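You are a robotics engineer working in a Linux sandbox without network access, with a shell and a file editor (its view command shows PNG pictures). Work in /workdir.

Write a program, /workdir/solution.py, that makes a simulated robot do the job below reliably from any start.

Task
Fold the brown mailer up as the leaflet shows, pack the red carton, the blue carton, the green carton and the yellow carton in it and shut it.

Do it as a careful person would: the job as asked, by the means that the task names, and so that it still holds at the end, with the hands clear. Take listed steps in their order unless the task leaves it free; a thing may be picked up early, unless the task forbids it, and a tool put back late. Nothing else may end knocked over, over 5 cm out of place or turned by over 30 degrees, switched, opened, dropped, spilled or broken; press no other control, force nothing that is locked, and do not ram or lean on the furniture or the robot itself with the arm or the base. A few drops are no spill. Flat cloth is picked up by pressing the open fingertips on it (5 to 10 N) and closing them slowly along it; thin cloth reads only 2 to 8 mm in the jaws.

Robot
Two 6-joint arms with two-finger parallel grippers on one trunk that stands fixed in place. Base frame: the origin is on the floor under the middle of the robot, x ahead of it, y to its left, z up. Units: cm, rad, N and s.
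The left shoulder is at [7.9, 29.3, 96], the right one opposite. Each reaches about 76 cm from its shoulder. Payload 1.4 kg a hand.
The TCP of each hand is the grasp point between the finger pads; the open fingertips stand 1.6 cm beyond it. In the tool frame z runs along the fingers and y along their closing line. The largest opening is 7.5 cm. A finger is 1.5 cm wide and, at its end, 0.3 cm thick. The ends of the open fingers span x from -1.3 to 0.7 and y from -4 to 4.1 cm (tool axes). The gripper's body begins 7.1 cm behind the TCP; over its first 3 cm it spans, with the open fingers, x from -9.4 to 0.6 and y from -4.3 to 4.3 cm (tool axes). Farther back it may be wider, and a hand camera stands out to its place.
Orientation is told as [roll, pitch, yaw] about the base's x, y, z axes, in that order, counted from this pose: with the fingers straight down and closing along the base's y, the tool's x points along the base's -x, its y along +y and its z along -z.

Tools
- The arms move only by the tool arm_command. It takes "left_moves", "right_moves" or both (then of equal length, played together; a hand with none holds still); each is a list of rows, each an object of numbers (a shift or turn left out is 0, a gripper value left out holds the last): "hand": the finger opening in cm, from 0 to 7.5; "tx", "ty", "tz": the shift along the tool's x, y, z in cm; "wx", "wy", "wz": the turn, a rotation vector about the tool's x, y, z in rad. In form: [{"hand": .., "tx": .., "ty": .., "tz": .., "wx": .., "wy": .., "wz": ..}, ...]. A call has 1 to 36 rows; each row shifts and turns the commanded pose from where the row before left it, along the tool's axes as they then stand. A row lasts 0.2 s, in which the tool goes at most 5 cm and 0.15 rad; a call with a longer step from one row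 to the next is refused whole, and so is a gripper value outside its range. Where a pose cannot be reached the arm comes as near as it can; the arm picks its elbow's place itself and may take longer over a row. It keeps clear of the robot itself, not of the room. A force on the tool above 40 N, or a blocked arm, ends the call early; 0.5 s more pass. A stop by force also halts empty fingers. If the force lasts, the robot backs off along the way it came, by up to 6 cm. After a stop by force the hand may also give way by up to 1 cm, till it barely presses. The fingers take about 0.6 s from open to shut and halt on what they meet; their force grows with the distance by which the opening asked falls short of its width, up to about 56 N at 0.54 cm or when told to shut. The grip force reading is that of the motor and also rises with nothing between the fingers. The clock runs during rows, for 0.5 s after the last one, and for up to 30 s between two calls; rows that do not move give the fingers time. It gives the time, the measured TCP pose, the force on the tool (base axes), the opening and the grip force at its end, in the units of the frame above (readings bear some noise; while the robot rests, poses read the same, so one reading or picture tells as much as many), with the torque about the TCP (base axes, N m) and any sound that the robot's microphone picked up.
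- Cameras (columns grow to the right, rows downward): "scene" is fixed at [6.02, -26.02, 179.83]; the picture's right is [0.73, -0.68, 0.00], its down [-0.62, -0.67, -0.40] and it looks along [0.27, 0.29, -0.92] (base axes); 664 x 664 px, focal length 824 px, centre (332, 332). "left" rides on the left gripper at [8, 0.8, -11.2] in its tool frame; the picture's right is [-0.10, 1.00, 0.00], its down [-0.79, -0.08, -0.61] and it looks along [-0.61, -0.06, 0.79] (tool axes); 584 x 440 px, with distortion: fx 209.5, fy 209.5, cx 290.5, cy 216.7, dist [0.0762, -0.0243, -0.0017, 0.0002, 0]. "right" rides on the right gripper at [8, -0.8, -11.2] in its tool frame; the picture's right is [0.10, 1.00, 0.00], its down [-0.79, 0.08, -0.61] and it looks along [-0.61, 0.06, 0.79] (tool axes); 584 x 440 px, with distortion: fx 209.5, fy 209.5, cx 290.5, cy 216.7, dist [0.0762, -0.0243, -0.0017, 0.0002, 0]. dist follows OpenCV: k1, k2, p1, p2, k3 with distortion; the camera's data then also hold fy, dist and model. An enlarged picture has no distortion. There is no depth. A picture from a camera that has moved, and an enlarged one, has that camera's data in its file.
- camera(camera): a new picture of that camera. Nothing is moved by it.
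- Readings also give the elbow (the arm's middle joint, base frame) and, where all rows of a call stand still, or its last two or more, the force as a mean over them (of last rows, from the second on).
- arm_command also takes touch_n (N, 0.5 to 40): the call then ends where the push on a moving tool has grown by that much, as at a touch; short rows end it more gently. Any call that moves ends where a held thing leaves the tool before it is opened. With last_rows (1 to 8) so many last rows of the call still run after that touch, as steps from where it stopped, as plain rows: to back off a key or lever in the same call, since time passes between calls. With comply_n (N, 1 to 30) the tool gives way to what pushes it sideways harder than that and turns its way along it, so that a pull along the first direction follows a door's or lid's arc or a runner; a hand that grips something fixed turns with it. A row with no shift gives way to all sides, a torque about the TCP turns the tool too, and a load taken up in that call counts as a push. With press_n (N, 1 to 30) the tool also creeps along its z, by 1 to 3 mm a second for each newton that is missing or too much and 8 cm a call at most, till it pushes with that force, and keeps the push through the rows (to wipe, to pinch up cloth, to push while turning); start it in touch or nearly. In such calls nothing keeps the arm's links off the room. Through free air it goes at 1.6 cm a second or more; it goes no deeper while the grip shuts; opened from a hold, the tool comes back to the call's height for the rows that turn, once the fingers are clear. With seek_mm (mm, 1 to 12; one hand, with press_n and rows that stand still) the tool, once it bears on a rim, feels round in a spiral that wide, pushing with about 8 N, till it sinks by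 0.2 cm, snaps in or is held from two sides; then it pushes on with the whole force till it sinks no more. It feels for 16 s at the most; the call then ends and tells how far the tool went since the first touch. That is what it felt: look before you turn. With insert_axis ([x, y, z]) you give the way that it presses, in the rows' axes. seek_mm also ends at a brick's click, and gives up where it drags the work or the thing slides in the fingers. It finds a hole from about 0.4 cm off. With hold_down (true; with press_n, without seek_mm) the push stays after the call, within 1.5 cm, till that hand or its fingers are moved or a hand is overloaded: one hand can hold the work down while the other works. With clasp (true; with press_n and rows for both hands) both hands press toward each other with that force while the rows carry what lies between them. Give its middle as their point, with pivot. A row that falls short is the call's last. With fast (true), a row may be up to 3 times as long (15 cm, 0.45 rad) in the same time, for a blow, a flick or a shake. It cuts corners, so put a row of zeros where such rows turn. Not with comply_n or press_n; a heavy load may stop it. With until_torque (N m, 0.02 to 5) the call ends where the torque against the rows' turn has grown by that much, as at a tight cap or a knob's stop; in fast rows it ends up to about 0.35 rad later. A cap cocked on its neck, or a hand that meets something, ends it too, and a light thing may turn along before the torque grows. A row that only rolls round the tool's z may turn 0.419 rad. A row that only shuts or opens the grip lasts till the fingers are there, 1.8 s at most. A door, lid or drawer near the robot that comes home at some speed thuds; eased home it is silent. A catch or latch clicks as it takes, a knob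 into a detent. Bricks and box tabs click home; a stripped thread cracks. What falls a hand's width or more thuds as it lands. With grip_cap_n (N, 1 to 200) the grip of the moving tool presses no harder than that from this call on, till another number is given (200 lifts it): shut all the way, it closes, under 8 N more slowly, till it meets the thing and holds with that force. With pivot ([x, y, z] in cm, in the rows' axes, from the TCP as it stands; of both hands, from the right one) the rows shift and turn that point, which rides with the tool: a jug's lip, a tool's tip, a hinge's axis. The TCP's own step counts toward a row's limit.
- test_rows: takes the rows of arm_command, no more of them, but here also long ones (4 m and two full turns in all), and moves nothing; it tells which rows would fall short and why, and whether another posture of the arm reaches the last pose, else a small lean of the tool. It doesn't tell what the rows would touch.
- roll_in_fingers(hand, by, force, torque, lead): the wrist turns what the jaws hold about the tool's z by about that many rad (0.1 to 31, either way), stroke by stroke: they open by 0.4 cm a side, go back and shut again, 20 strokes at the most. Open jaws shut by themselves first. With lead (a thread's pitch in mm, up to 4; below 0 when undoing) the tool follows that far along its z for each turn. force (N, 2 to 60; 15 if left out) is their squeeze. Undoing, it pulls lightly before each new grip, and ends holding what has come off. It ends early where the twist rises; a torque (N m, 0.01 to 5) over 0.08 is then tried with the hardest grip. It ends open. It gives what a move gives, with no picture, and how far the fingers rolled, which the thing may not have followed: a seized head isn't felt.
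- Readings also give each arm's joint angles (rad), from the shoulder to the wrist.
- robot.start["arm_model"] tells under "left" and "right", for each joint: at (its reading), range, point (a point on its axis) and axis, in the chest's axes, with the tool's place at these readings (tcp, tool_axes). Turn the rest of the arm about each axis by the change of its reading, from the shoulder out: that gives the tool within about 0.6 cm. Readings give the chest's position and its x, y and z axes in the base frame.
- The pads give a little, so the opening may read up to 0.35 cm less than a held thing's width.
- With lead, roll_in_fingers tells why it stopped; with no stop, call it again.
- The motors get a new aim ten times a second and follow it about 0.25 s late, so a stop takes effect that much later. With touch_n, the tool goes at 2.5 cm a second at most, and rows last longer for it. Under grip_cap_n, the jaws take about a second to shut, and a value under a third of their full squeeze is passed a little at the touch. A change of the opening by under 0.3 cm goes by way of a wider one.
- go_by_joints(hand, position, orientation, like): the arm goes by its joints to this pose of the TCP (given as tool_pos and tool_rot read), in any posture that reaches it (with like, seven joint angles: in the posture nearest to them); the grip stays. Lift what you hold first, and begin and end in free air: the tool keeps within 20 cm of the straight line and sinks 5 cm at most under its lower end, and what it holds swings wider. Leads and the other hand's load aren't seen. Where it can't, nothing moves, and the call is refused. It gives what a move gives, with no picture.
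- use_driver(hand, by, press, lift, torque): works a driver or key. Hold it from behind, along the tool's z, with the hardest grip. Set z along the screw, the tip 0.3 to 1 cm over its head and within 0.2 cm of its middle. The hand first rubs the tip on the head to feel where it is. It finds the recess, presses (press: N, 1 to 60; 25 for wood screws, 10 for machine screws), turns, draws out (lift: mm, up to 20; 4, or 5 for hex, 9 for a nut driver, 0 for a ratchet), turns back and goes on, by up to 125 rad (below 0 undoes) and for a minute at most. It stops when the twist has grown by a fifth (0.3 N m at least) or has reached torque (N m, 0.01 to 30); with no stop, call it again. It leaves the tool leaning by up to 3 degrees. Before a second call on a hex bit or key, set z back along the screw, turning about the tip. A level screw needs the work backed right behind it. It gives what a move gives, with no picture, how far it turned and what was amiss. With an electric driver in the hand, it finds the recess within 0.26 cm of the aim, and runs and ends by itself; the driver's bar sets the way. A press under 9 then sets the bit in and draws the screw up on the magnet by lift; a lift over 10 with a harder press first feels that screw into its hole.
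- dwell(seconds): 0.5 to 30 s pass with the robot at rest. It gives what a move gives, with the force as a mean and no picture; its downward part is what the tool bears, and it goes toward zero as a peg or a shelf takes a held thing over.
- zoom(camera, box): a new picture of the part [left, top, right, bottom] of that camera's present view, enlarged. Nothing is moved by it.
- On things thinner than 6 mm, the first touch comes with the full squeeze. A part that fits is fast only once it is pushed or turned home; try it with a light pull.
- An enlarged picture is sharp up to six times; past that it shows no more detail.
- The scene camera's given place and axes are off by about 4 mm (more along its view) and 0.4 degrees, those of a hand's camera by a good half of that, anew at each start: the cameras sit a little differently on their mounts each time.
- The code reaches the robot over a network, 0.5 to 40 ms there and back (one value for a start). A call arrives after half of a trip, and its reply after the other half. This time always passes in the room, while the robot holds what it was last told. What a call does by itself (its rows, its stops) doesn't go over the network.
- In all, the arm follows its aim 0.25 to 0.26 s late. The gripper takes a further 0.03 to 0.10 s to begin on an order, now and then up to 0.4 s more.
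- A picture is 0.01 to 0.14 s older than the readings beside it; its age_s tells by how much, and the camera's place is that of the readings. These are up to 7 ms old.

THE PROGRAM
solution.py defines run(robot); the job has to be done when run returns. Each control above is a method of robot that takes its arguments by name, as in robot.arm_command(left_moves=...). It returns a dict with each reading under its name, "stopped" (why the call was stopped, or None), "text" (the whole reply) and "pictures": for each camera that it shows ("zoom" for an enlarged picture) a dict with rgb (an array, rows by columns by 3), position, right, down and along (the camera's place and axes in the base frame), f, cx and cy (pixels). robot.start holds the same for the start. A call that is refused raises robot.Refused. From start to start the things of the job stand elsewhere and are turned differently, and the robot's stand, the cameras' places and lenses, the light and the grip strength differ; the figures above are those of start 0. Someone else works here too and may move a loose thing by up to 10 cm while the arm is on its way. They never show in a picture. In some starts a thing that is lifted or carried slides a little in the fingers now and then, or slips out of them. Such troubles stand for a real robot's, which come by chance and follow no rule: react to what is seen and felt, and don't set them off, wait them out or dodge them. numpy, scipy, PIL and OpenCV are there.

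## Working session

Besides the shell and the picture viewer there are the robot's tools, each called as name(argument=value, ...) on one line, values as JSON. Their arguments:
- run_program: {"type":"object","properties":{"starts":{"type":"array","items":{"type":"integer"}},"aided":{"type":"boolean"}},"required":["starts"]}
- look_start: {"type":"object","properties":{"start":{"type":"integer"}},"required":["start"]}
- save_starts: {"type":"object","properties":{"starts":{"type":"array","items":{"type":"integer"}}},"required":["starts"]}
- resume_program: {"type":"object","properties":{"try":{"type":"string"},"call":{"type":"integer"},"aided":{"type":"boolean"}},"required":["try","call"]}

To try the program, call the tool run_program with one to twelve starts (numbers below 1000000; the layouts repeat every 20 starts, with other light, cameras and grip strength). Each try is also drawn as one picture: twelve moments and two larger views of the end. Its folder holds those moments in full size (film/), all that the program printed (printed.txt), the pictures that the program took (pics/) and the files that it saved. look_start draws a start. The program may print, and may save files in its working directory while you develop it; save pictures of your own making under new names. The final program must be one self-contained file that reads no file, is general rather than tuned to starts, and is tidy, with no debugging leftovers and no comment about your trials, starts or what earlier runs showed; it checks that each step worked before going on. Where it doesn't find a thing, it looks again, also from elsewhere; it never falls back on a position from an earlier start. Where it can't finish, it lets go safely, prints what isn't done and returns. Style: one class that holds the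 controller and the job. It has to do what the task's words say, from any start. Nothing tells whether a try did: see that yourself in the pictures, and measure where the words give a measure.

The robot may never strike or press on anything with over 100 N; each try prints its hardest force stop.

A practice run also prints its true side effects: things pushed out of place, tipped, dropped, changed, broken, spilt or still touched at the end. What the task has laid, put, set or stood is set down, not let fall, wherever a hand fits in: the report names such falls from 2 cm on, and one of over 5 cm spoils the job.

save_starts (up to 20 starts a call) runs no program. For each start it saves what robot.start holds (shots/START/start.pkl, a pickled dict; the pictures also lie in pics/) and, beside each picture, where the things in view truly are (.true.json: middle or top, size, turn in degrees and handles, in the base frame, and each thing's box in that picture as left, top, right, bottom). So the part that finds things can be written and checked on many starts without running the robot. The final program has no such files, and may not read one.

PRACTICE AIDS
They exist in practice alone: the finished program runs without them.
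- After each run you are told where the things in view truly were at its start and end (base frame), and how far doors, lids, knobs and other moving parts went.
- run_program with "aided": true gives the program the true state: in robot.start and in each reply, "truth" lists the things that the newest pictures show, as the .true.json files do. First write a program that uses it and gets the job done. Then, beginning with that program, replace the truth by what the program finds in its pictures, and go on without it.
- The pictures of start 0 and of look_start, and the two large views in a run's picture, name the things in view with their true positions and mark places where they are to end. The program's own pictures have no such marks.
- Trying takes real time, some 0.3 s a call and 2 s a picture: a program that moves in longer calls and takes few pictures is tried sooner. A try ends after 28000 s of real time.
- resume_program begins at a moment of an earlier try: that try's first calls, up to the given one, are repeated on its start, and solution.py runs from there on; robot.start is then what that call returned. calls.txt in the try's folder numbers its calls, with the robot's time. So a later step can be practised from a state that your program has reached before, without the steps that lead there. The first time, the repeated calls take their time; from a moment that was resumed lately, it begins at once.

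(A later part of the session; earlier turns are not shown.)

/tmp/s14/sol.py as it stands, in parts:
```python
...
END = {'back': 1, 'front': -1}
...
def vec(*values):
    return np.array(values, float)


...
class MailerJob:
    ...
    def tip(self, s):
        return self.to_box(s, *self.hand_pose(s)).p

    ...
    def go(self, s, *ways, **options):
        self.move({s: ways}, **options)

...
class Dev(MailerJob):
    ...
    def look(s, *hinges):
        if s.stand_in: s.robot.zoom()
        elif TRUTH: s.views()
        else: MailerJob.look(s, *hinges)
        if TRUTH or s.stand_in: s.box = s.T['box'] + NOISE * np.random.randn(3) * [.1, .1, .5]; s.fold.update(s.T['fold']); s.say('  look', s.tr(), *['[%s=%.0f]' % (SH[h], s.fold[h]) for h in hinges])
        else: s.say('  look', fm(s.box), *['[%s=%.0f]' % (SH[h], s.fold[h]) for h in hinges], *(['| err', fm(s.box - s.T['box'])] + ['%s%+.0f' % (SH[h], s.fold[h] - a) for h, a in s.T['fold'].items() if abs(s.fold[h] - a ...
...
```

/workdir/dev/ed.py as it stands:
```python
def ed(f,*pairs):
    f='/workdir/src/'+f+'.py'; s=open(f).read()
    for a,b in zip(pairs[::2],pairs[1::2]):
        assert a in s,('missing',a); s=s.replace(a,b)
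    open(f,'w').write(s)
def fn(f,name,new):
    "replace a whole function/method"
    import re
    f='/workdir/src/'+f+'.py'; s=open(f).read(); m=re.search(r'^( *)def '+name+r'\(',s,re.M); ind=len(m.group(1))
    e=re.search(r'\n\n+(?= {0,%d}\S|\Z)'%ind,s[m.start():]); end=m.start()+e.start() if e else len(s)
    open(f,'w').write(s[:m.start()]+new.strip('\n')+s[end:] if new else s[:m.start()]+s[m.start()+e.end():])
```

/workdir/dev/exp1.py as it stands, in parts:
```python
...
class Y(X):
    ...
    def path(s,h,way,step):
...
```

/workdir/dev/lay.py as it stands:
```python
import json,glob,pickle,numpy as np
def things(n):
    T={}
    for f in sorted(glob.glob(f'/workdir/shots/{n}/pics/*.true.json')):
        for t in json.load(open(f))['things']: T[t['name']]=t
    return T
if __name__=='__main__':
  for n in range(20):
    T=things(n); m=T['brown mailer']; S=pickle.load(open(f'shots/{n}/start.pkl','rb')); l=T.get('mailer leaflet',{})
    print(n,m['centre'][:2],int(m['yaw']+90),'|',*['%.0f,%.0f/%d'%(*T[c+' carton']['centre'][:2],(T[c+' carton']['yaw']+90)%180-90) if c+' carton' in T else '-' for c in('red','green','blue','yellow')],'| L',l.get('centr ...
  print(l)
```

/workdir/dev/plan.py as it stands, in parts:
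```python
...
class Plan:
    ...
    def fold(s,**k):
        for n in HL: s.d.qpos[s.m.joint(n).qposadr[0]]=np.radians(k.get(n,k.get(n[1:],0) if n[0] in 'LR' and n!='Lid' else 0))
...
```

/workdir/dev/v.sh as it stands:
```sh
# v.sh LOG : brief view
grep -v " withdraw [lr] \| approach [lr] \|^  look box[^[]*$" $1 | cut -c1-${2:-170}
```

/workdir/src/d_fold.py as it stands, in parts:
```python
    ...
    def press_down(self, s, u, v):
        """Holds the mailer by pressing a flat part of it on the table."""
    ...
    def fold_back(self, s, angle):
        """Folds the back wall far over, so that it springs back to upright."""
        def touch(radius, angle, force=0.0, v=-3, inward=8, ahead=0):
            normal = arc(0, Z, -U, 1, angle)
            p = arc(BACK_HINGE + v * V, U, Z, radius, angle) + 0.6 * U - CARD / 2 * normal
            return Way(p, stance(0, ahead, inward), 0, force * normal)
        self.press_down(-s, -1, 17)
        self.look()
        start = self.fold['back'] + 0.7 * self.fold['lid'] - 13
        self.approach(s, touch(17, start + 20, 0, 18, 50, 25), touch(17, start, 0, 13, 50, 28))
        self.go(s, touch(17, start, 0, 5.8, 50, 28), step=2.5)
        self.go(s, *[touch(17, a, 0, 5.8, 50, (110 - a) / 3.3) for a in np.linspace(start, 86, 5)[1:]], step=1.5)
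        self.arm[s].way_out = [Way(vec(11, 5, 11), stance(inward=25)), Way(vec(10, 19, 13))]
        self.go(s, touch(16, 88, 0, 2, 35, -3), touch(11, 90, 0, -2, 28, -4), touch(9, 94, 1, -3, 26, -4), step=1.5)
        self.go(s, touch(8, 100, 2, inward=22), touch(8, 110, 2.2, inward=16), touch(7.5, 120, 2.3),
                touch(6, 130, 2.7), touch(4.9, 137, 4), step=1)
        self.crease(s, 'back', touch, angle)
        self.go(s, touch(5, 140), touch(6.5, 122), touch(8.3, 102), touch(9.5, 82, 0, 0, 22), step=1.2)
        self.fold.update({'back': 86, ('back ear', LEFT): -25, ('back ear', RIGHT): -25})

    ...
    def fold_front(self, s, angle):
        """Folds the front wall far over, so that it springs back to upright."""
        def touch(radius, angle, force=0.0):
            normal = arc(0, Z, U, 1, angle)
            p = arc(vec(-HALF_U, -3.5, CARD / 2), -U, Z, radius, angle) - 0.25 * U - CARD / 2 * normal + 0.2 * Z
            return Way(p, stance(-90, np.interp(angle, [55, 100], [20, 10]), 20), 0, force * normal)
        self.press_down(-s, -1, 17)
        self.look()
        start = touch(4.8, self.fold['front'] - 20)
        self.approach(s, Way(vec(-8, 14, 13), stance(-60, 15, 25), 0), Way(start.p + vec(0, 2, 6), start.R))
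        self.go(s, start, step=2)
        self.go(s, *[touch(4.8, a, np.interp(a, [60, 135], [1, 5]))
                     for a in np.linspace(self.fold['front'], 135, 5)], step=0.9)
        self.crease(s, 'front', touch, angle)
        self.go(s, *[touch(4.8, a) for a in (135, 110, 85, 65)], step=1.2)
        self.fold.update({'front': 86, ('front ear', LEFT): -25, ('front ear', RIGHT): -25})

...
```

```bash
cd /workdir; cat dev/model.py; cat dev/st2.py dev/st3.py dev/st4.py | cut -c1-260
```

```text
"""My own MuJoCo stand-in of the cell, built from measurements."""
import numpy as np, mujoco, pickle, cv2
from scipy.spatial.transform import Rotation as Rot
exec(open('/workdir/dev/lib0.py').read()); exec(open('/workdir/dev/kin.py').read())
f=lambda v:' '.join('%.6f'%x for x in np.ravel(v)); m_=lambda v:f(np.array(v)/100)
quat=lambda R:f(np.roll(Rot.from_matrix(R).as_quat(),1))
def slab(z,x0,t,tb=None,i=0): return [(.6,i,z),(.6,t,z),(x0,i,z),(x0,tb or t,z)]
FING=[slab(0,-.55,.2)+slab(-1.3,-1.8,.47)+slab(-2.7,-3.15,.75),slab(-2.7,-3.15,.75)+slab(-4.8,-5.3,1.5),slab(-4.8,-5.3,1.5)+slab(-6.6,-9.4,2.2)+slab(-7.8,-9.4,2.4)]
def arm_xml(h,ch):
    P,A=ch.pt,ch.ax; R=ch.R; tip=ch.p+R[:,2]*1.6; T=lambda v:tip+R@v; n=h[0]
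    up=np.cross(P[3]-P[2],A[2]); up/=np.linalg.norm(up); up*=np.sign(up[2]); out=P[4]-T([-4.4,0,-17.9]); out=A[4]*np.sign(out@A[4])
    cap=lambda nm,a,b,r,t='capsule':f'<geom name="{n}_{nm}" class="{n}" type="{t}" fromto="{m_(a)} {m_(b)}" size="{r/100}"/>'
    box=lambda nm,c,s:f'<geom name="{n}_{nm}" class="{n}" type="box" pos="{m_(T(c))}" quat="{quat(R)}" size="{m_(s)}"/>'
    G=['',cap('upper',P[1],P[2],3.5),cap('fore',P[2]+up*5.8,P[3],3.5),cap('l4',P[3],P[4]+out*2.5,2.8)+cap('m5',P[4],P[4]+out*5.7,3.,'cylinder'),
       cap('m6',T([-4.4,0,-14.8]),T([-4.4,0,-20.5]),2.9,'cylinder'),
       cap('mg',T([-4.4,0,-9]),T([-4.4,0,-14.8]),2.9,'cylinder')+box('rail',[-4.4,0,-8.6],[5,4.3,.8])+box('plug',[-8.4,0,-10.5],[1,1.5,1.5])+box('cam',[8.7,.8 if n=='l' else -.8,-13.8],[1.3,1.1,1.3])+box('stalk',[3,0,-13.8],[5,.5,.5])]
    G[5]+=f'<site name="{n}_tip" pos="{m_(tip)}" quat="{quat(R)}"/>'
    for s in (1,-1):
        G[5]+=f'<body name="{n}_f{s}" pos="{m_(tip)}" quat="{quat(R)}" gravcomp="1"><joint name="{n}_g{s}" type="slide" axis="0 {s} 0" range="0 .0375" armature="1" damping="150"/><inertial pos="-.02 0 -.05" mass=".07" diaginertia="5e-5 5e-5 5e-5"/>'+''.join(f'<geom name="{n}_f{s}_{k}" class="{n}" type="mesh" mesh="f{s}_{k}"/>' for k in range(3))+'</body>'
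    com=[P[0],(P[1]+P[2])/2,(P[2]+P[3])/2,P[4],P[5],T([-4.4,0,-11])]; mass=[.2,1.47,.98,.47,.4,.55]; x=''
    for i in range(6):
        x+=f'<body name="{n}{i}" gravcomp="1"><inertial pos="{m_(com[i])}" mass="{mass[i]}" diaginertia="{f([mass[i]*.002]*3)}"/><joint name="{n}{i}" pos="{m_(P[i])}" axis="{f(A[i])}" ref="{ch.q0[i]}" range="{f(ch.lim[i])}" armature="{.032 if i<3 else .002}" damping="{KD[i]}" frictionloss="{FR[i]}" solimpfriction=".999 .9999 .001"/>{G[i]}'
    return x+'</body>'*6
KP=[250,380,250,12,10,10]; KD=[14,20,14,1.5,1.5,1.5]; FR=[.4,1.,.8,.09,.08,.08]
# panels: name, parent, pivot(u,v), axis, convex pieces
def panels():
    rect=lambda a,b,c,d:[(a,c),(b,c),(b,d),(a,d)]
    ear=np.array([(10.43,8.5),(10.27,10.75),(8.83,13.22),(5.8,13.22),(5.42,12.85),(5.42,8.5)])
    tk=[(20.55,7.25),(23.15,7.25),(24.0,7.08),(24.72,6.6),(25.2,5.88),(25.37,5.03)]
    out=[('base',None,None,None,[rect(-5.15,5.15,-8.83,8.83)]),('F','base',(-5.15,0),(0,1,0),[rect(-10.62,-5.15,1.08,8.5),rect(-10.62,-5.15,-8.5,-1.08),rect(-9.6,-5.15,-1.08,1.08)]),('B','base',(5.15,0),(0,-1,0),[rect(5.15,10.65,-8.5,8.5)]),
         ('Lid','B',(10.65,0),(0,-1,0),[rect(10.65,20.55,-7.72,7.72)]),('T','Lid',(20.55,0),(0,-1,0),[tk+[(u,-v) for u,v in tk[::-1]]])]
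    for S,s in (('L',1),('R',-1)):
        for nm,par,v,poly in (('fe','F',8.5,ear*[-1,1]),('be','B',8.5,ear),('o','base',8.83,[(-5.15,8.83),(5.15,8.83),(5.28,9.4),(5.28,14.33),(-5.28,14.33),(-5.28,9.4)]),('t',S+'o',14.33,rect(-4.87,4.87,14.33,15.)),
              ('i',S+'t',15.,[(-4.85,15),(4.85,15),(4.56,20.3),(-4.56,20.3)]),('w','Lid',7.72,[(10.87,7.72),(11.0,8.4),(11.35,9.2),(11.85,9.9),(12.8,10.8),(13.85,11.55),(15.0,12.3),(18.25,12.3),(19.85,7.72)])):
            out.append((S+nm,par,(0,s*v),(s,0,0),[np.array(poly)*[1,s]]))
    return out
PAN=panels()
def build(AM,c=(33.47,.27),yaw=.123,extra='',mu=1.,mut=.38,muc=.42):
    ch={h:Chain(AM[h]) for h in AM}; assets=''
    for s in (1,-1):
        for k in range(3): assets+=f'<mesh name="f{s}_{k}" vertex="{m_(np.array(FING[k])*[1,s,1])}"/>'
    def body(nm):
        nonlocal assets
        _,par,piv,ax,polys=[p for p in PAN if p[0]==nm][0]
        x=f'<body name="base" pos="{m_([*c,74.15])}" euler="0 0 {yaw}"><freejoint name="base"/>' if par is None else f'<body name="{nm}"><joint name="{nm}" pos="{m_([*piv,0])}" axis="{f(ax)}" range="-2 3.1" armature="2e-6"/>'
        for k,p in enumerate(polys):
            assets+=f'<mesh name="p{nm}{k}" vertex="{m_([(u,v,z) for u,v in p for z in (-.15,.15)])}"/>'
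            x+=f'<geom name="p_{nm}_{k}" type="mesh" mesh="p{nm}{k}" density="170" contype="4" conaffinity="15" priority="3" friction="{muc}" rgba=".75 .6 .4 1"/>'
        return x+''.join(body(p[0]) for p in PAN if p[1]==nm)+'</body>'
    B=body('base')
    xml=f'''<mujoco><compiler angle="radian"/><option timestep=".001" integrator="implicitfast" cone="elliptic" impratio="10"/>
<default><geom solref=".004 1" solimp=".95 .99 .001"/><default class="l"><geom contype="1" conaffinity="14" priority="2" friction="{mu}" rgba=".3 .35 .5 1"/></default><default class="r"><geom contype="2" conaffinity="13" priority="2" friction="{mu}" rgba=".3 .45 .35 1"/></default></default>
<asset>{assets}</asset><worldbody><geom name="table" type="box" pos=".45 0 .72" size=".35 .5 .02" contype="8" conaffinity="7" priority="1" friction="{mut}" rgba=".6 .6 .6 1"/>
<geom name="beam" type="box" pos=".05 0 .828" size=".118 .44 .03" contype="8" conaffinity="7" group="2"/>{arm_xml('left',ch['left'])}{arm_xml('right',ch['right'])}{B}{extra}</worldbody>
<equality><joint joint1="l_g1" joint2="l_g-1" solref=".003 1"/><joint joint1="r_g1" joint2="r_g-1" solref=".003 1"/></equality>
<actuator>{''.join(''.join(f'<position joint="{n}{i}" kp="{KP[i]}"/>' for i in range(6))+f'<position joint="{n}_g1" kp="40000" forcerange="-112 112"/>' for n in 'lr')}</actuator></mujoco>'''
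    m=mujoco.MjModel.from_xml_string(xml); return m,mujoco.MjData(m),ch
def render(m,d,eye,at,n=300,fov=.35):
    eye=np.array(eye)/100; a=np.array(at)/100-eye; a/=np.linalg.norm(a); r=np.cross(a,[0,0,1.]); r/=np.linalg.norm(r); dn=np.cross(a,r)
    g=np.linspace(-fov,fov,n); V=(a+g[None,:,None]*r+g[:,None,None]*dn).reshape(-1,3); V/=np.linalg.norm(V,axis=1)[:,None]
    gid=np.zeros(n*n,np.int32); dist=np.zeros(n*n); N=np.zeros(n*n*3)
    mujoco.mj_multiRay(m,d,eye,V.ravel(),np.array([1,1,0,0,0,0],np.uint8),1,-1,gid,dist,N,n*n,3.)
    sh=.7+.3*(N.reshape(-1,3)@[-.45,.35,.8]); im=(m.geom_rgba[gid,:3]*sh[:,None]*255).reshape(n,n,3); b=m.geom_bodyid[gid].reshape(n,n)
    im[:-1,:-1][(b[1:,:-1]!=b[:-1,:-1])|(b[:-1,1:]!=b[:-1,:-1])]*=.4
    return im.astype('u1')[...,::-1].copy()
def stage2(b,h=L_):
    o=other(h); s=sg(h); b.track()
    b.mv(h,([10,20*s,12],ori(0,0,-30*s),0))
    hold(b,o,(0,-16.5*s),ori(0,0,8*s),24)
    b.track()
    def W(r,a,F=0,lean=0,v=-3.5,psi=0):
        n=np.array([-np.sin(np.radians(a)),0,np.cos(np.radians(a))]); return (arc([5.15,v*s,.15],[1,0,0],r,a)+[.6,0,0]-.15*n,rv([0,np.radians(psi),0])@ori(0,0,-lean*s),None,n*F)
    b.mv(h,([21,12*s,9],ori(0,0,-45*s)),([21.5,10*s,3],),([21.5,5.5*s,3],),tag='under')
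    b.mv(h,*[W(17,a,0,45,5.5) for a in (25,45,65,85)],W(16,88,0,25,2,4),W(11,90,0,15,psi=4),W(9,94,1,4,psi=4),step=1.5,tag='90')
    for r,a,F in ((8,100,2.5),(8,110,3),(7.5,120,3),(6,130,3),(4.9,140,8),(4.7,150,18),(4.6,160,23),(4.6,168,23)):
        b.mv(h,W(r,a,F,4),step=1,tag=str(a))
        if a in (168,): b.shot()
    b.mv(h,W(5.1,150),W(6.5,125),W(8.3,105),W(9.5,88,0,10,0),step=1.2,tag='back')
    b.mv(h,([9,5*s,11],ori(0,0,-25*s)),([8,19*s,14],ori(0))); b.shot()
def stage3(b,h=R_,X=39):
    o=other(h); s=sg(h); b.track(); away(b,h)
    d=X-b.c[0]; O=ori(90*s,35,15*s)
    b.mv(o,([-2,-16*s,14],ori(45*s,15,10*s),0),([0,0,8],O),([3,0,3],)); b.mv(o,([4.8+d,0,3],),step=1,tag='slid'); b.track()
    a=b.ang('B') or 88; O=ori(90*s,35,15*s)
    b.mv(o,([1,0,5],),([1,0,18.5],O)); b.mv(o,(arc([5.15,0,.15],[1,0,0],18.3,a),),(arc([5.15,0,.15],[1,0,0],17.5,a-28),),step=1,tag='tilted')
    def W(a,F,lu=30,r=4.8,v=-3.5):
        n=np.array([np.sin(np.radians(a)),0,np.cos(np.radians(a))]); return (arc([-5.15,v*s,.15],[-1,0,0],r,a)-.35*n,ori(-90*s,lu,-20*s),None,rv([0,.3*(a>135),0])@n*F)
    H=np.array([-5.15,3.5*s,.15]); O=rv([0,-np.radians(35),0])@ori(-90*s,0,-20*s); G=arc(H,[-1,0,0],2.2,55); k=1 if O[0,1]<0 else -1
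    b.mv(h,([-10,14*s,12],ori(-45*s,15,-20*s),5),pad(G+[-5,0,5],O,5,k),pad(G+[-2,0,0],O,5,k)); b.mv(h,pad(G,O,5,k),step=1,tag='under')
    b.mv(o,([2,-3*s,19],),([-2,-16*s,16],ori(45*s,15,10*s)),tag='leant'); b.shot()
    b.mv(h,*[pad(G,O,g,k) for g in (4,3,2,1,0)],still=3,tag='pinch')
    b.mv(h,*[about(H,[0,a,0],G,O) for a in (15,30,42)],step=.6,tag='swung')
    b.mv(h,*[about(H,[0,a,0],G,O) for a in (30,15,-3)],step=.6,tag='rest')
    b.track(); a=b.aim[h]; b.setframe([X,0],0); b.mv(h,a,step=.7,tag='drag')
    p,O=b.aim[h]; b.mv(h,(p,O,3),still=2); b.mv(h,(p-5*O[:,2],),step=1,tag='out'); b.track()
    hold(b,o,(0,-16.5*s),ori(0,0,8*s),24)
    b.mv(h,(W(35,0,35,6.5)[0],None,0),W(35,0,35),W(55,1,35),W(80,2,20),W(110,3,10),W(125,4,10),step=.8,tag='125')
    b.mv(o,Fo([-4,0,-26]))
    for a,F in ((140,6),(150,14),(160,20),(168,20)): b.mv(h,W(a,F,10),step=1,tag=str(a))
    b.mv(h,*[W(a,0,10) for a in (150,120,90,70)],([-9,0,9],),step=1.2,tag='back'); b.shot()
def grab(b,h,th=82):
    s=sg(h); b.track(); O=rv([0,np.radians(th-90),0])@ori(-90*s,0,-42*s); G=arc([-5.15,4*s,.15],[-1,0,0],3.5,th); A=arc([-5.15,4*s,.15],[-1,0,0],3.5,b.ang('F') or 80)
    b.mv(h,([-6,14*s,14],ori(-60*s,0,-30*s),3),(A+[0,0,5],O),(A,)); b.mv(h,(A,O,0),(G,),still=3); b.track(); b.setframe([36.5,0],0); b.mv(h,(G,O),step=1); b.mv(h,Fo([0,0,-12]),tag='grab')
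def drop(b,h):
    s=sg(h); p,O=b.aim[h]; b.mv(h,Fo(0),(p,O,3),still=2); b.mv(h,(p+[0,0,5],),([-6,18*s,14],ori(-45*s,0,-30*s),0))
def eartip(e,s,a,th=82,r=3.3,hh=2.2):
    a=np.radians(a); th=np.radians(th); up=np.array([np.cos(th),0,np.sin(th)]); n=np.array([-np.sin(th),0,np.cos(th)])
    return (np.array([5.15,8.5,.15])+hh*up+(r*np.sin(a)-.45*np.cos(a))*n+[0,r*np.cos(a)+.55*np.sin(a),0])*[e,s,1]
def ears(b,h):
    s=sg(h); b.track()
    Q=lambda a:rv([0,0,s*np.radians(np.interp(a,[-30,20,120],[-8,10,55]))])@ori(0,0,-47*s); E=lambda a,r=3.4:eartip(1,s,a,72,r,2.4)
    b.mv(h,([2,18*s,7],Q(-30),0),([10,15*s,2.5],),([10,11*s,1.5],)); b.mv(h,*[(E(a),Q(a)) for a in (-30,0,22,45,68,90,110,130,148)],step=1,tag='be')
    b.mv(h,(E(110),Q(110)),(E(65),Q(80)),([0,14*s,6],Q(0)),step=1.5,tag='off')
    O=ori(-90*s,0,-35*s)
    b.mv(h,([-9.5,12*s,8],O,0),([-9.5,11.5*s,2],)); b.mv(h,*[(eartip(-1,s,a),) for a in np.linspace(0,163,8)],step=1,tag='fe')
    b.mv(h,(eartip(-1,s,130),),(eartip(-1,s,90),),(eartip(-1,s,80,hh=7.5),),([-4,18*s,11],ori(-45*s,0,-30*s)),step=1.5); b.shot()
def stage4(b):
    away(b,R_); p,O=b.aim[L_]; b.mv(L_,(p+[0,0,1],None,None,0),(p+[0,0,8],))
    grab(b,L_); ears(b,R_); drop(b,L_); grab(b,R_); ears(b,L_)
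```

```bash
cd /workdir/dev; time python3 sim2.py 14 0 3 "SNAP=('fold_back','crease')"; sh v.sh /tmp/s14/log.txt | tail -60
```

```text
47 80 fold_back l @14.4,5.8,14.8 e-0.0,-0.0,0.0 F-6,3,1 w-0.09  box 33.7,-1.7,9.7/0
48 82 fold_back l @7.1,5.8,17.1 e0.0,0.0,-0.0 F7,-1,-0 w-0.09  box 33.7,-1.7,9.5/0 B=94
49 85 fold_back l @5.3,-3.0,9.1 e-0.2,0.0,0.0 F-5,6,0 w-0.09  box 33.7,-1.6,9.7/0 B=99
  !!  HIT l_cam:p_T_0
50 87 fold_back l @2.3,-3.0,3.6 e-0.6,0.2,0.1 F2,-2,7 w-0.09  box 33.2,-1.7,11.0/0 B=135 Lbe=-0 Rbe=-3
51 89 crease l @1.4,-3.0,2.0 e-0.7,0.1,0.0 F1,-1,12 w-0.10  box 33.2,-1.7,11.0/0 B=156 Lbe=-70 Rbe=-28
52 91 crease l @1.4,-3.0,2.0 e-0.6,0.1,-0.0 F1,-1,9 w-0.10  box 33.2,-1.7,11.0/0 Rbe=-34
53 92 crease l @1.4,-3.0,2.0 e-0.4,0.1,-0.0 F-0,1,7 w-0.10  box 33.2,-1.7,11.0/0 B=154 Lbe=-67 Rbe=-39
54 94 crease l @1.4,-3.0,2.0 e-0.3,0.1,-0.0 F-0,1,6 w-0.10  box 33.2,-1.7,11.0/0 Rbe=-63
  !!  HIT l_cam:p_T_0 l_stalk:p_T_0 l_rail:p_T_0
55 97 fold_back l @7.2,0.0,9.5 e0.1,0.1,0.0 F7,-6,0 w-0.09  box 33.1,-1.7,11.3/0 B=93 Lbe=-37 Rbe=-31
  look box 33.2,-1.6,10.9/0 [B=91]
== MARK 2 call 58 t 100.2 box 33.2,-1.6,10.9/0 B=91 Lid=-12 Lbe=-37 Rbe=-31 Ri=2
-- lifting the front wall
64 110 hold_lid l @5.7,6.2,7.9 e-0.0,-0.0,0.0 F-4,4,4 w5.00  box 33.2,-1.6,10.9/0
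65 111 pinch l @5.7,6.2,7.9 e0.1,-0.0,0.0 F-4,3,3 w0.27  box 33.5,-1.6,10.9/0
66 112 carry l @5.7,6.2,7.9 e0.1,0.0,0.0 F-7,-3,2 w0.27  box 35.3,0.5,-0.1/0
67 114 lift_front l @10.6,6.2,5.7 e0.4,-0.3,0.8 F-16,-7,5 w0.28  box 36.3,0.1,1.0/28 B=82 Lid=-17 Lbe=-27 Rbe=-25
69 120 lift_front r @-5.9,3.5,7.9 e-0.0,0.0,-0.0 F-4,5,4 w6.00  box 36.1,0.1,1.3/31 Rbe=-22
70 121 pinch r @-5.9,3.5,7.9 e0.4,-0.2,0.5 F-1,2,2 w0.22  box 36.0,0.4,1.0/36 F=10 B=86 Lbe=-22 Rbe=-7
74 133 lift_front r @-4.5,3.5,3.6 e0.1,0.0,0.1 F-1,0,2 w0.21  box 35.3,-0.4,0.5/4 F=97 B=89 Lbe=-37 Rbe=-31
75 135 lift_front r @-6.8,3.5,2.9 e-0.0,0.1,-0.0 F0,-1,3 w0.19  box 35.2,-0.3,-0.1/2 F=58
  look box 35.2,-0.4,-0.1/0 [F=54]
-- folding the front
81 146 press_down l @-1.0,17.0,0.3 e0.0,0.0,-0.1 F-1,1,26 w-0.10  box 35.2,-0.4,-0.1/0
84 150 fold_front r @-9.5,-3.5,2.9 e-0.0,0.0,0.0 F-1,6,3 w-0.09  box 35.3,-0.4,0.2/0
85 153 fold_front r @-2.1,-3.5,3.9 e0.2,-0.2,0.0 F-7,4,4 w-0.10  box 35.9,-0.4,2.0/0 F=131
86 155 crease r @-1.5,-3.5,3.0 e-0.0,-0.3,0.0 F-6,3,11 w-0.10  box 36.0,-0.4,2.3/0 F=141 Lfe=-8 Rfe=-8
87 157 crease r @-1.5,-3.5,3.0 e-0.4,-0.2,-0.1 F-5,1,10 w-0.10  box 36.1,-0.4,2.6/0 F=139
88 158 crease r @-1.5,-3.5,3.0 e-0.6,-0.1,-0.2 F-3,-1,10 w-0.10  box 36.2,-0.4,3.2/0 Lfe=-5 Rfe=-5
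89 160 crease r @-1.5,-3.5,3.0 e-0.6,0.1,-0.4 F-4,-2,9 w-0.10  box 36.5,-0.4,3.9/0 F=136
90 162 fold_front r @-7.6,-3.5,4.6 e-0.1,-0.0,-0.0 F4,-6,-1 w-0.09  box 36.7,-0.4,4.6/0 F=80 Lfe=-0 Rfe=-0
  look box 36.8,-0.4,4.8/0 [F=80]
96 172 fold_front r @-7.9,-3.5,4.4 e-0.1,0.0,-0.0 F-1,4,3 w-0.09  box 36.8,-0.5,5.0/0
97 175 fold_front r @-2.1,-3.5,3.9 e1.3,0.1,0.2 F-6,4,2 w-0.09  box 36.8,-0.5,5.1/0 B=91
98 177 crease r @-1.0,-3.5,2.1 e-0.9,1.0,-0.9 F-6,4,1 w-0.09  box 36.8,-0.5,5.2/0
99 179 crease r @-1.0,-3.5,2.1 e-0.7,0.8,-0.8 F-1,0,-2 w-0.09  box 36.9,-0.5,5.2/0
100 180 crease r @-1.0,-3.5,2.1 e-0.5,0.6,-0.6 F-1,0,-2 w-0.09  box 36.9,-0.5,5.3/0
101 182 crease r @-1.0,-3.5,2.1 e-0.5,0.6,-0.6 F-1,0,-2 w-0.09  box 36.9,-0.5,5.3/0
102 184 fold_front r @-7.6,-3.5,4.6 e0.2,-0.0,0.1 F5,-4,-1 w-0.10  box 36.9,-0.5,5.3/0 F=64
  look box 36.9,-0.5,5.4/0 [F=80]
108 194 fold_front r @-7.9,-3.5,4.4 e-0.0,0.0,-0.0 F-0,3,3 w-0.09  box 37.0,-0.6,5.6/0
109 197 fold_front r @-2.1,-3.5,3.9 e1.3,0.1,0.2 F-6,4,2 w-0.09  box 37.0,-0.6,5.7/0
110 199 crease r @-1.0,-3.5,2.1 e-0.9,1.0,-0.8 F-6,4,1 w-0.09  box 37.0,-0.6,5.7/0
111 200 crease r @-1.0,-3.5,2.1 e-0.7,0.8,-0.8 F-1,0,-2 w-0.09  box 37.0,-0.6,5.8/0
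112 202 crease r @-1.0,-3.5,2.1 e-0.5,0.6,-0.6 F-1,0,-2 w-0.09  box 37.0,-0.6,5.8/0
113 204 crease r @-1.0,-3.5,2.1 e-0.5,0.6,-0.6 F-1,0,-2 w-0.09  box 37.0,-0.6,5.8/0
114 206 fold_front r @-7.6,-3.5,4.6 e0.2,-0.0,0.1 F5,-4,-1 w-0.10  box 37.0,-0.6,5.8/0 F=65
  look box 37.0,-0.7,5.9/0 [F=80]
120 216 fold_front r @-7.9,-3.5,4.4 e-0.0,0.0,-0.0 F0,2,4 w-0.09  box 37.1,-0.7,6.0/0
121 218 fold_front r @-2.1,-3.5,3.9 e1.3,0.1,0.2 F-6,4,2 w-0.09  box 37.1,-0.7,6.0/0
122 220 crease r @-1.0,-3.5,2.1 e-0.9,0.9,-0.8 F-6,4,1 w-0.09  box 37.1,-0.7,6.1/0
123 222 crease r @-1.0,-3.5,2.1 e-0.7,0.8,-0.8 F-1,0,-2 w-0.09  box 37.1,-0.7,6.1/0
124 224 crease r @-1.0,-3.5,2.1 e-0.5,0.6,-0.6 F-1,0,-2 w-0.09  box 37.1,-0.7,6.1/0
125 226 crease r @-1.0,-3.5,2.1 e-0.5,0.6,-0.6 F-1,0,-2 w-0.09  box 37.1,-0.8,6.2/0
126 228 fold_front r @-7.6,-3.5,4.6 e0.2,-0.0,0.1 F5,-4,-1 w-0.10  box 37.1,-0.8,6.1/0 F=65
  look box 37.1,-0.8,6.2/0 [F=80]
FAILED RuntimeError: folding the front did not work

END box 37.1,-0.8,6.2/0 F=80 B=91 Lid=-12 Lbe=-37 Rbe=-31
real	0m42.224s
user	0m41.988s
sys	0m0.096s
```

```bash
cd /workdir/dev; cat > /tmp/e.py <<'EOF'
import sys; sys.path.insert(0,'/workdir/dev')
from ed import *
fn('d_fold','crease','''
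    def crease(self, s, wall, way):
        """Presses a wall down till the fingertip is at a waypoint, and keeps it there while the crease sets."""
        force, held = 6, 0
        for _ in range(10):
            self.go(s, way._replace(force=vec(-END[wall] * (1.2 + 0.17 * force), 0, -force)), step=1, wait=1)
            short = self.tip(s)[2] - way.p[2]
            force = np.clip(force + np.clip(16 * short, -4, 8), 4, 31)
            held += short < 0.15
            if held == 4:
                break
''')
ed('d_fold',"self.crease(s, 'back', touch, angle)","self.crease(s, 'back', touch(4.7, angle))",
"self.crease(s, 'front', touch, angle)","self.crease(s, 'front', touch(4.7, angle))",
"inward=8, ahead=0):","inward=8, ahead=-6):",
"""touch(9, 94, 1, -3, 26, -4), step=1.5)
        self.go(s, touch(8, 100, 2, inward=22), touch(8, 110, 2.2, inward=16), touch(7.5, 120, 2.3),
                touch(6, 130, 2.7), touch(4.9, 137, 4), step=1)""",
"""step=1.5)
        crank = [touch(9.5, 95, 1, -3, 24, -4), touch(9, 102, 1.8, -3, 18, -3), touch(9, 112, 2, -3, 12, -3),
                 touch(8.5, 122, 2.2), touch(7, 131, 2.5), touch(4.9, 137, 4)]
        self.go(s, *crank, step=1)""",
"self.go(s, touch(5, 140), touch(6.5, 122), touch(8.3, 102), touch(9.5, 82, 0, 0, 22), step=1.2)",
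"self.go(s, *[way._replace(force=0 * Z) for way in crank[::-1]], touch(10, 82, 0, 0, 22, 0), step=1.2)",
"""        self.press_down(-s, -1, 17)
        self.look()
        start = touch(4.8, self.fold['front'] - 20)""","""        self.press_down(-s, 2, 13.5)
        self.look()
        rest = self.fold['front']
        start = touch(4.6, rest - 20)""",
"""        self.go(s, *[touch(4.8, a, np.interp(a, [60, 135], [1, 5]))
                     for a in np.linspace(self.fold['front'], 135, 5)], step=0.9)""",
"""        self.go(s, *[touch(4.5, a, min((a - rest) / 12, 3.8)) for a in np.linspace(rest, 135, 5)], step=0.9)
        self.look()""",
"*[touch(4.8, a) for a in (135, 110, 85, 65)]","*[touch(4.6, a) for a in (135, 110, 85, 65)]")
EOF
python3 /tmp/e.py; time python3 sim2.py 14 0 5 "SNAP=('fold_ear',)"; sh v.sh /tmp/s14/log.txt | grep -A200 "folding the back" | grep -v "press_down\|lift_front\|hold_lid\|carry\|pinch"
```

```text
-- folding the back
33 55 fold_back l @22.3,5.8,4.2 e-0.1,-0.1,0.0 F-8,2,2 w-0.09  box 35.3,-1.8,5.3/0
34 59 fold_back l @7.1,5.8,17.1 e0.4,0.1,-0.0 F8,-0,0 w-0.10  box 34.8,-1.8,6.9/4 B=78 Lid=7 Ri=2
  !!  HIT l_rail:p_T_0
35 61 fold_back l @5.9,-2.0,11.2 e0.4,-0.0,-0.0 F-7,6,-1 w-0.09  box 34.3,-1.8,8.3/0 B=80
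  !!  HIT l_rail:p_T_0
36 64 fold_back l @2.3,-3.0,3.6 e-0.2,0.2,-0.0 F-6,7,3 w-0.09  box 33.1,-1.9,11.7/1 B=120 Lid=1 Lbe=5 Lo=-2
37 66 crease l @1.8,-3.0,2.8 e0.3,0.4,-0.3 F6,-3,4 w-0.09  box 32.7,-1.9,13.0/0 B=122 Lbe=2
  !!  HIT l_cam:p_T_0
38 68 crease l @1.8,-3.0,2.8 e0.1,0.3,-0.2 F4,-2,2 w-0.09  box 32.1,-2.0,14.7/1 B=117 Lid=5 Lbe=6
  !!  HIT l_cam:p_T_0
39 69 crease l @1.8,-3.0,2.8 e-0.1,0.3,-0.2 F4,-2,2 w-0.09  box 31.8,-2.1,15.6/1
  !!  HIT l_cam:p_T_0
40 71 crease l @1.8,-3.0,2.8 e-0.2,0.3,-0.2 F3,-2,2 w-0.09  box 31.6,-2.1,16.2/1
  !!  HIT l_cam:p_T_0 l_rail:p_T_0
41 75 fold_back l @7.3,-0.0,10.0 e0.1,0.0,0.0 F8,-6,1 w-0.09  box 31.5,-2.1,16.6/0 B=76 Lid=1 Lbe=29 Lo=0
  !!  HIT l_rail:p_T_0
  look box 31.6,-2.1,16.0/0 [B=68]
47 81 fold_back l @15.6,5.8,14.0 e-0.0,-0.0,0.0 F-5,4,2 w-0.09  box 31.8,-2.0,15.5/0
48 83 fold_back l @7.1,5.8,17.1 e0.0,-0.0,0.0 F7,-2,-1 w-0.09  box 31.8,-2.0,15.4/0 B=86
49 85 fold_back l @5.9,-2.0,11.2 e0.2,-0.0,-0.0 F-4,6,-0 w-0.09  box 31.8,-2.0,15.4/0 B=88
50 89 fold_back l @2.3,-3.0,3.6 e-1.0,0.1,0.5 F-4,7,6 w-0.09  box 31.4,-2.1,16.6/0 B=136 Lbe=-0 Rbe=-4
51 91 crease l @1.4,-3.0,1.9 e-1.2,0.0,0.5 F2,-1,11 w-0.10  box 31.4,-2.1,16.6/0 B=155 Lbe=-68 Rbe=-26
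  !!  HIT beam:p_T_0
52 92 crease l @1.4,-3.0,1.9 e-1.3,0.0,-0.1 F1,-2,10 w-0.10  box 31.4,-2.1,16.6/0 B=162 Lid=-5 T=-2 Lbe=-84 Rbe=-84
  !!  HIT beam:p_T_0
53 94 crease l @1.4,-3.0,1.9 e-1.1,0.1,-0.2 F1,-2,8 w-0.10  box 31.4,-2.1,16.5/0
  !!  HIT beam:p_T_0
54 96 crease l @1.4,-3.0,1.9 e-1.1,0.1,-0.2 F1,-1,4 w-0.10  box 31.4,-2.1,16.5/0
  !!  HIT beam:p_T_0
55 98 crease l @1.4,-3.0,1.9 e-1.0,0.2,-0.1 F-1,1,3 w-0.10  box 31.4,-2.1,16.5/0 B=160 Lid=-2 Lbe=-81 Rbe=-81
56 101 fold_back l @7.3,0.0,10.0 e0.0,0.0,0.0 F5,-6,-0 w-0.09  box 31.2,-2.1,17.0/0 B=98 Lid=0 T=0 Lbe=-47 Rbe=-47
  look box 31.3,-2.0,16.9/0 [B=98]
== MARK 2 call 59 t 104.7 box 31.3,-2.0,16.9/0 B=98 Lbe=-47 Rbe=-47 Ri=2
-- lifting the front wall
lifting the front wall: the fingers missed the front
  look box 38.2,1.6,-11.3/0 [F=-0]
lifting the front wall: the fingers missed the front
  look box 38.2,1.6,-9.6/0 [F=-0]
lifting the front wall: the fingers missed the front
  look box 37.9,1.4,-10.1/0 [F=-0]
lifting the front wall: the fingers missed the front
  look box 37.7,1.3,-9.7/0 [F=-0]
FAILED RuntimeError: lifting the front wall did not work

END box 37.7,1.3,-9.7/0 B=95 Lid=-12 Lbe=-47 Rbe=-47
real	0m36.491s
user	0m36.309s
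sys	0m0.068s
```

```bash
cd /workdir; ls runs | tr '\n' ' '; echo; cut -c1-190 runs/023_start14/log.txt | sed -n 1,75p
```

```text
002_start19 002_start5 003_start10 004_start14 004_start9 005_start14 006_start14 007_start14 008_start14 009_start14 010_start14 011_start14 012_start14 013_start14 014_start14 015_start14 016_start14 017_start14 018_start14 019_start14 020_start14 021_start14 022_start14 023_start14 024_start14 025_start14 026_start14 027_start14 028_start14 029_start14 030_start14 031_start14 032_start14 033_start14 034_start14 035_start14 036_start14 037_start14 038_start14 039_start14 040_start14 041_start14 042_start14 043_start14 044_start14 045_start14 
hold 7.2 r aim [ 3.8 -5.   0.3] at [ 3.9  -5.64 -0.11] F [ 0.3  0.7 20.4] w 0.0   box[33.5  0.3  0.1] 7/0 B~0
edge 15.0 l aim [ 7.3  13.47  0.  ] at [ 7.47 13.14 -0.04] F [-3.5 12.5  3.2] w 0.0   box[33.5  0.3  0.1] 7/0
arc 18.0 l aim [ 7.3  12.26  3.16] at [ 7.56 10.55  3.09] F [ 0.   1.2 -2.7] w 0.0   box[33.5  0.2  0.1] 7/0 Lbe=10
release 19.1 l aim [ 7.3  14.47  3.7 ] at [ 7.27 14.18  3.63] F [ 3.2 -3.  -2. ] w 0.0   box[33.5  0.2  0.1] 7/0 Lbe=10
edge 23.1 l aim [ 7.3  13.47  0.  ] at [ 7.49 13.43 -0.06] F [-2.7  8.   1.7] w 0.0   box[33.5  0.2  0.1] 7/0 Lbe=9
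arc 26.1 l aim [ 7.3  12.26  3.16] at [ 7.53 11.79  3.  ] F [ 0.2  2.6 -0.2] w 0.0   box[33.5  0.2  0.1] 7/0 Lbe=51
release 27.3 l aim [ 7.3  14.47  3.7 ] at [ 7.3  14.28  3.6 ] F [ 3.9 -1.5 -1.4] w 0.0   box[33.5  0.2  0.1] 7/0 Lbe=22
scoop 30.9 l aim [7.26 7.52 2.41] at [7.8  7.96 2.06] F [-3.2  1.6  1. ] w 4.02   box[33.5  0.2  0.1] 7/0 Lbe=55 B~0
pinch 32.9 l aim [7.   9.25 1.45] at [7.31 9.55 1.48] F [2.3 1.1 3.8] w 0.24   box[33.5  0.1  0.1] 7/0 Lbe=59
tilt 41.8 l aim [4.64 9.25 2.35] at [4.14 8.77 2.39] F [-0.1  1.2  5.3] w 0.19   box[36.  -2.   0.2] 24/0 Lbe=43 B=60 B~47
rest 45.0 l aim [6.2  9.25 2.15] at [6.81 9.18 2.36] F [-2.2  0.3  0.9] w 0.19   box[35.2 -0.9  0.2] 14/0 Lbe=56 B=24 B~20
drag 46.7 l aim [5.9  9.9  2.15] at [6.16 9.93 2.29] F [-4.1 -0.9  0.6] w 0.19   box[33.3  4.1  0.3] 1/1 Lbe=57 B=24 B~23
out 49.8 l aim [ 5.3  12.5   6.38] at [ 5.34 12.6   6.08] F [-0.2 -0.4 -1.2] w 6.05   box[33.1  4.2  0.1] 1/0 Lbe=37 B=24 B~26
hold 56.8 r aim [  0.  -16.5   0.3] at [  0.2  -16.96   0.02] F [-2.3 -0.4 18.7] w 0.0   box[33.1  4.2  0.2] 1/0 Lbe=37
under 59.4 l aim [21.5  5.5  3. ] at [21.06  5.78  2.99] F [-4.  -0.4  0.6] w 0.0   box[33.1  4.2  0.2] 1/0 B~24 Lbe=37 B=24
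90 65.0 l aim [ 5.27 -3.5   9.14] at [ 5.44 -4.06  9.35] F [-2.7  3.4  0.3] w 0.0   box[33.1  4.2  0.2] 1/0 B~89 Lid=5 B=89
100 65.9 l aim [ 4.51 -3.5   8.05] at [ 3.74 -3.31  8.06] F [ 6.7 -3.  -0.1] w 0.0   box[33.1  4.2  0.4] 1/2 B~101 Lid=5 Ro=1 B=101
110 66.8 l aim [ 3.15 -3.5   7.72] at [ 2.99 -3.54  7.65] F [ 8.1 -2.5  1.9] w 0.0   box[33.   4.2  0.7] 1/3 B~106 Lid=5 Ro=2 B=108 Rbe=-1 Rfe=2
120 67.9 l aim [ 2.13 -3.5   6.72] at [ 1.59 -3.2   6.66] F [ 5.9 -1.9 -0.7] w 0.0   box[33.   4.2  0.5] 1/2 B~120 Lid=5 Ro=1 B=121 Rfe=1
130 68.8 l aim [ 2.01 -3.5   4.84] at [ 1.55 -3.25  5.23] F [2.2 0.2 3.7] w 0.0   box[33.   4.2  0.4] 1/2 B~127 Lid=3 B=128 Ro=1 Rbe=-1
140 69.8 l aim [ 1.94 -3.5   3.54] at [ 1.03 -3.19  4.22] F [ 3.9 -0.3 13.1] w 0.0   box[33.   4.2  0.3] 1/1 B=136 B~136 Lid=3 Rbe=-2
150 70.9 l aim [ 1.41 -3.5   2.83] at [ 0.2  -2.91  3.4 ] F [ 9.7 -0.1 20.4] w 0.0   box[33.   4.2  0.1] 1/0 B=142 B~143 Lid=8 Rbe=-9
160 71.8 l aim [ 1.01 -3.5   2.04] at [-0.21 -2.74  2.5 ] F [ 8.9  1.2 27.7] w 0.0   box[33.   4.2  0.1] 1/0 B=147 B~148 Lid=11 Rbe=-20
168 72.6 l aim [ 0.79 -3.5   1.36] at [-0.25 -2.76  2.01] F [ 5.2  2.  32.8] w 0.0   box[33.   4.2  0.1] 1/0 B=151 B~151 Lid=12 Rbe=-28
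   pic box[33.   4.2  0.1] 1/0 B=151 B~151 Lid=12 Rbe=-28
back 76.2 l aim [6.23 0.   9.64] at [5.96 0.43 9.52] F [ 5.4 -2.9 -0.4] w 0.0   box[33.   4.2  0.2] 1/0 B~89 B=88 Rbe=-16
   pic box[33.   4.2  0.2] 1/0 Rbe=-16 Lbe=-5
slid 88.4 l aim [10.8  0.   3. ] at [10.8  -0.04  3.28] F [-3.5  2.7  1.1] w 0.0   box[37.9  5.   0.2] -9/0 B=71 B~38 Lbe=-5 Rbe=-16
tilted 94.7 l aim [17.76  0.   12.28] at [17.29  0.28 12.41] F [-5.5  1.7  0.3] w 0.0   box[38.7  4.8  2.6] -8/26 B~43 B=70 Lbe=-5 Rbe=-12
under 100.0 r aim [-4.36 -3.5   3.39] at [-4.3  -3.69  3.4 ] F [-0.7 -3.   1.4] w 5.04   box[38.8  4.8  2.4] -8/24 B~42 B=68
leant 103.4 l aim [-2. 16. 16.] at [-1.84 16.31 16.28] F [-3.1  0.1 -0.5] w 0.0   box[38.6  4.8  2.1] -8/21 B=68 Rbe=-9
   pic box[38.6  4.8  2.1] -8/21 B=68 Rbe=-9
pinch 105.6 r aim [-6.41 -3.5   1.95] at [-5.71 -3.39  2.64] F [ 1.  -0.6  4. ] w 0.34   box[37.6  4.8  1.5] -10/14 F=34 B=69 Rbe=-8
swung 108.3 r aim [-4.88 -3.5   2.33] at [-3.99 -2.97  2.7 ] F [-1.9 -1.9  2.5] w 0.36   box[39.1  5.   1.4] -11/14 F=77 B=69 Rbe=-8
rest 111.3 r aim [-6.5  -3.5   1.88] at [-6.83 -3.62  1.71] F [ 0.4 -0.7  2.7] w 0.21   box[36.4  5.   0.9] -9/8 F=44 B=69 Rbe=-11
drag 113.8 r aim [-5.02 -3.27  1.88] at [-5.04 -3.5   1.74] F [ 0.7  2.  -0.3] w 0.21   box[39.2 -0.2  0.9] -1/8 F=43 B=69 Rbe=-11
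out 116.7 r aim [-7.92 -4.98  5.59] at [-7.83 -4.5   5.68] F [ 2.3  2.2 -2.7] w 3.02   box[39.  -0.3  0.7] 0/7 F=38 B=70 Rbe=-11
hold 122.7 l aim [ 0.  16.5  0.3] at [-0.02 16.99  0.01] F [ 1.4 -0.8 20.3] w 0.0   box[39.3 -0.3  0.2] 1/0 F=38 Lbe=-5
125 128.7 r aim [-2.68  3.5   4.28] at [-2.33  3.62  4.48] F [-6.4 -2.5  2.1] w 0.0   box[40.2 -0.3  0.1] 3/0 F=113 Lbe=-5 B=71 B~60
140 130.6 r aim [-1.7  3.5  3.5] at [-1.61  3.22  3.49] F [-5.9 -2.2  5. ] w 0.0   box[40.2 -0.3  0.1] 3/0 F=128 Lbe=-5 B=71 B~60
150 131.7 r aim [-1.17  3.5   2.85] at [-1.28  3.01  2.69] F [-3.9  0.2 12.2] w 0.0   box[40.2 -0.3  0.1] 3/0 F=138 Lfe=-2 Lbe=-5 B=71 B~60 Rfe=-2
160 132.7 r aim [-0.76  3.5   2.12] at [-1.44  2.79  2.05] F [-4.5 -0.1 25.3] w 0.0   box[40.2 -0.3  0.1] 3/0 F=142 Lfe=-9 Lbe=-5 B=71 B~60 Rfe=-9
168 133.4 r aim [-0.53  3.5   1.49] at [-1.63  2.59  1.4 ] F [-2.8 -0.9 29.5] w 0.0   box[40.2 -0.3  0.1] 3/0 F=145 Lfe=-16 Lbe=-5 B=71 B~60 Rfe=-16
back 137.6 r aim [-9.  0.  9.] at [-8.88  0.52  8.96] F [ 1.6  1.7 -1. ] w 0.0   box[40.2 -0.3  0.2] 3/0 Lfe=-6 Lbe=-5 F=79 Rfe=-6 B=71 B~60
   pic box[40.2 -0.3  0.2] 3/0 Lfe=-6 Lbe=-5 F=79 Rfe=-6 B=71 B~60
```

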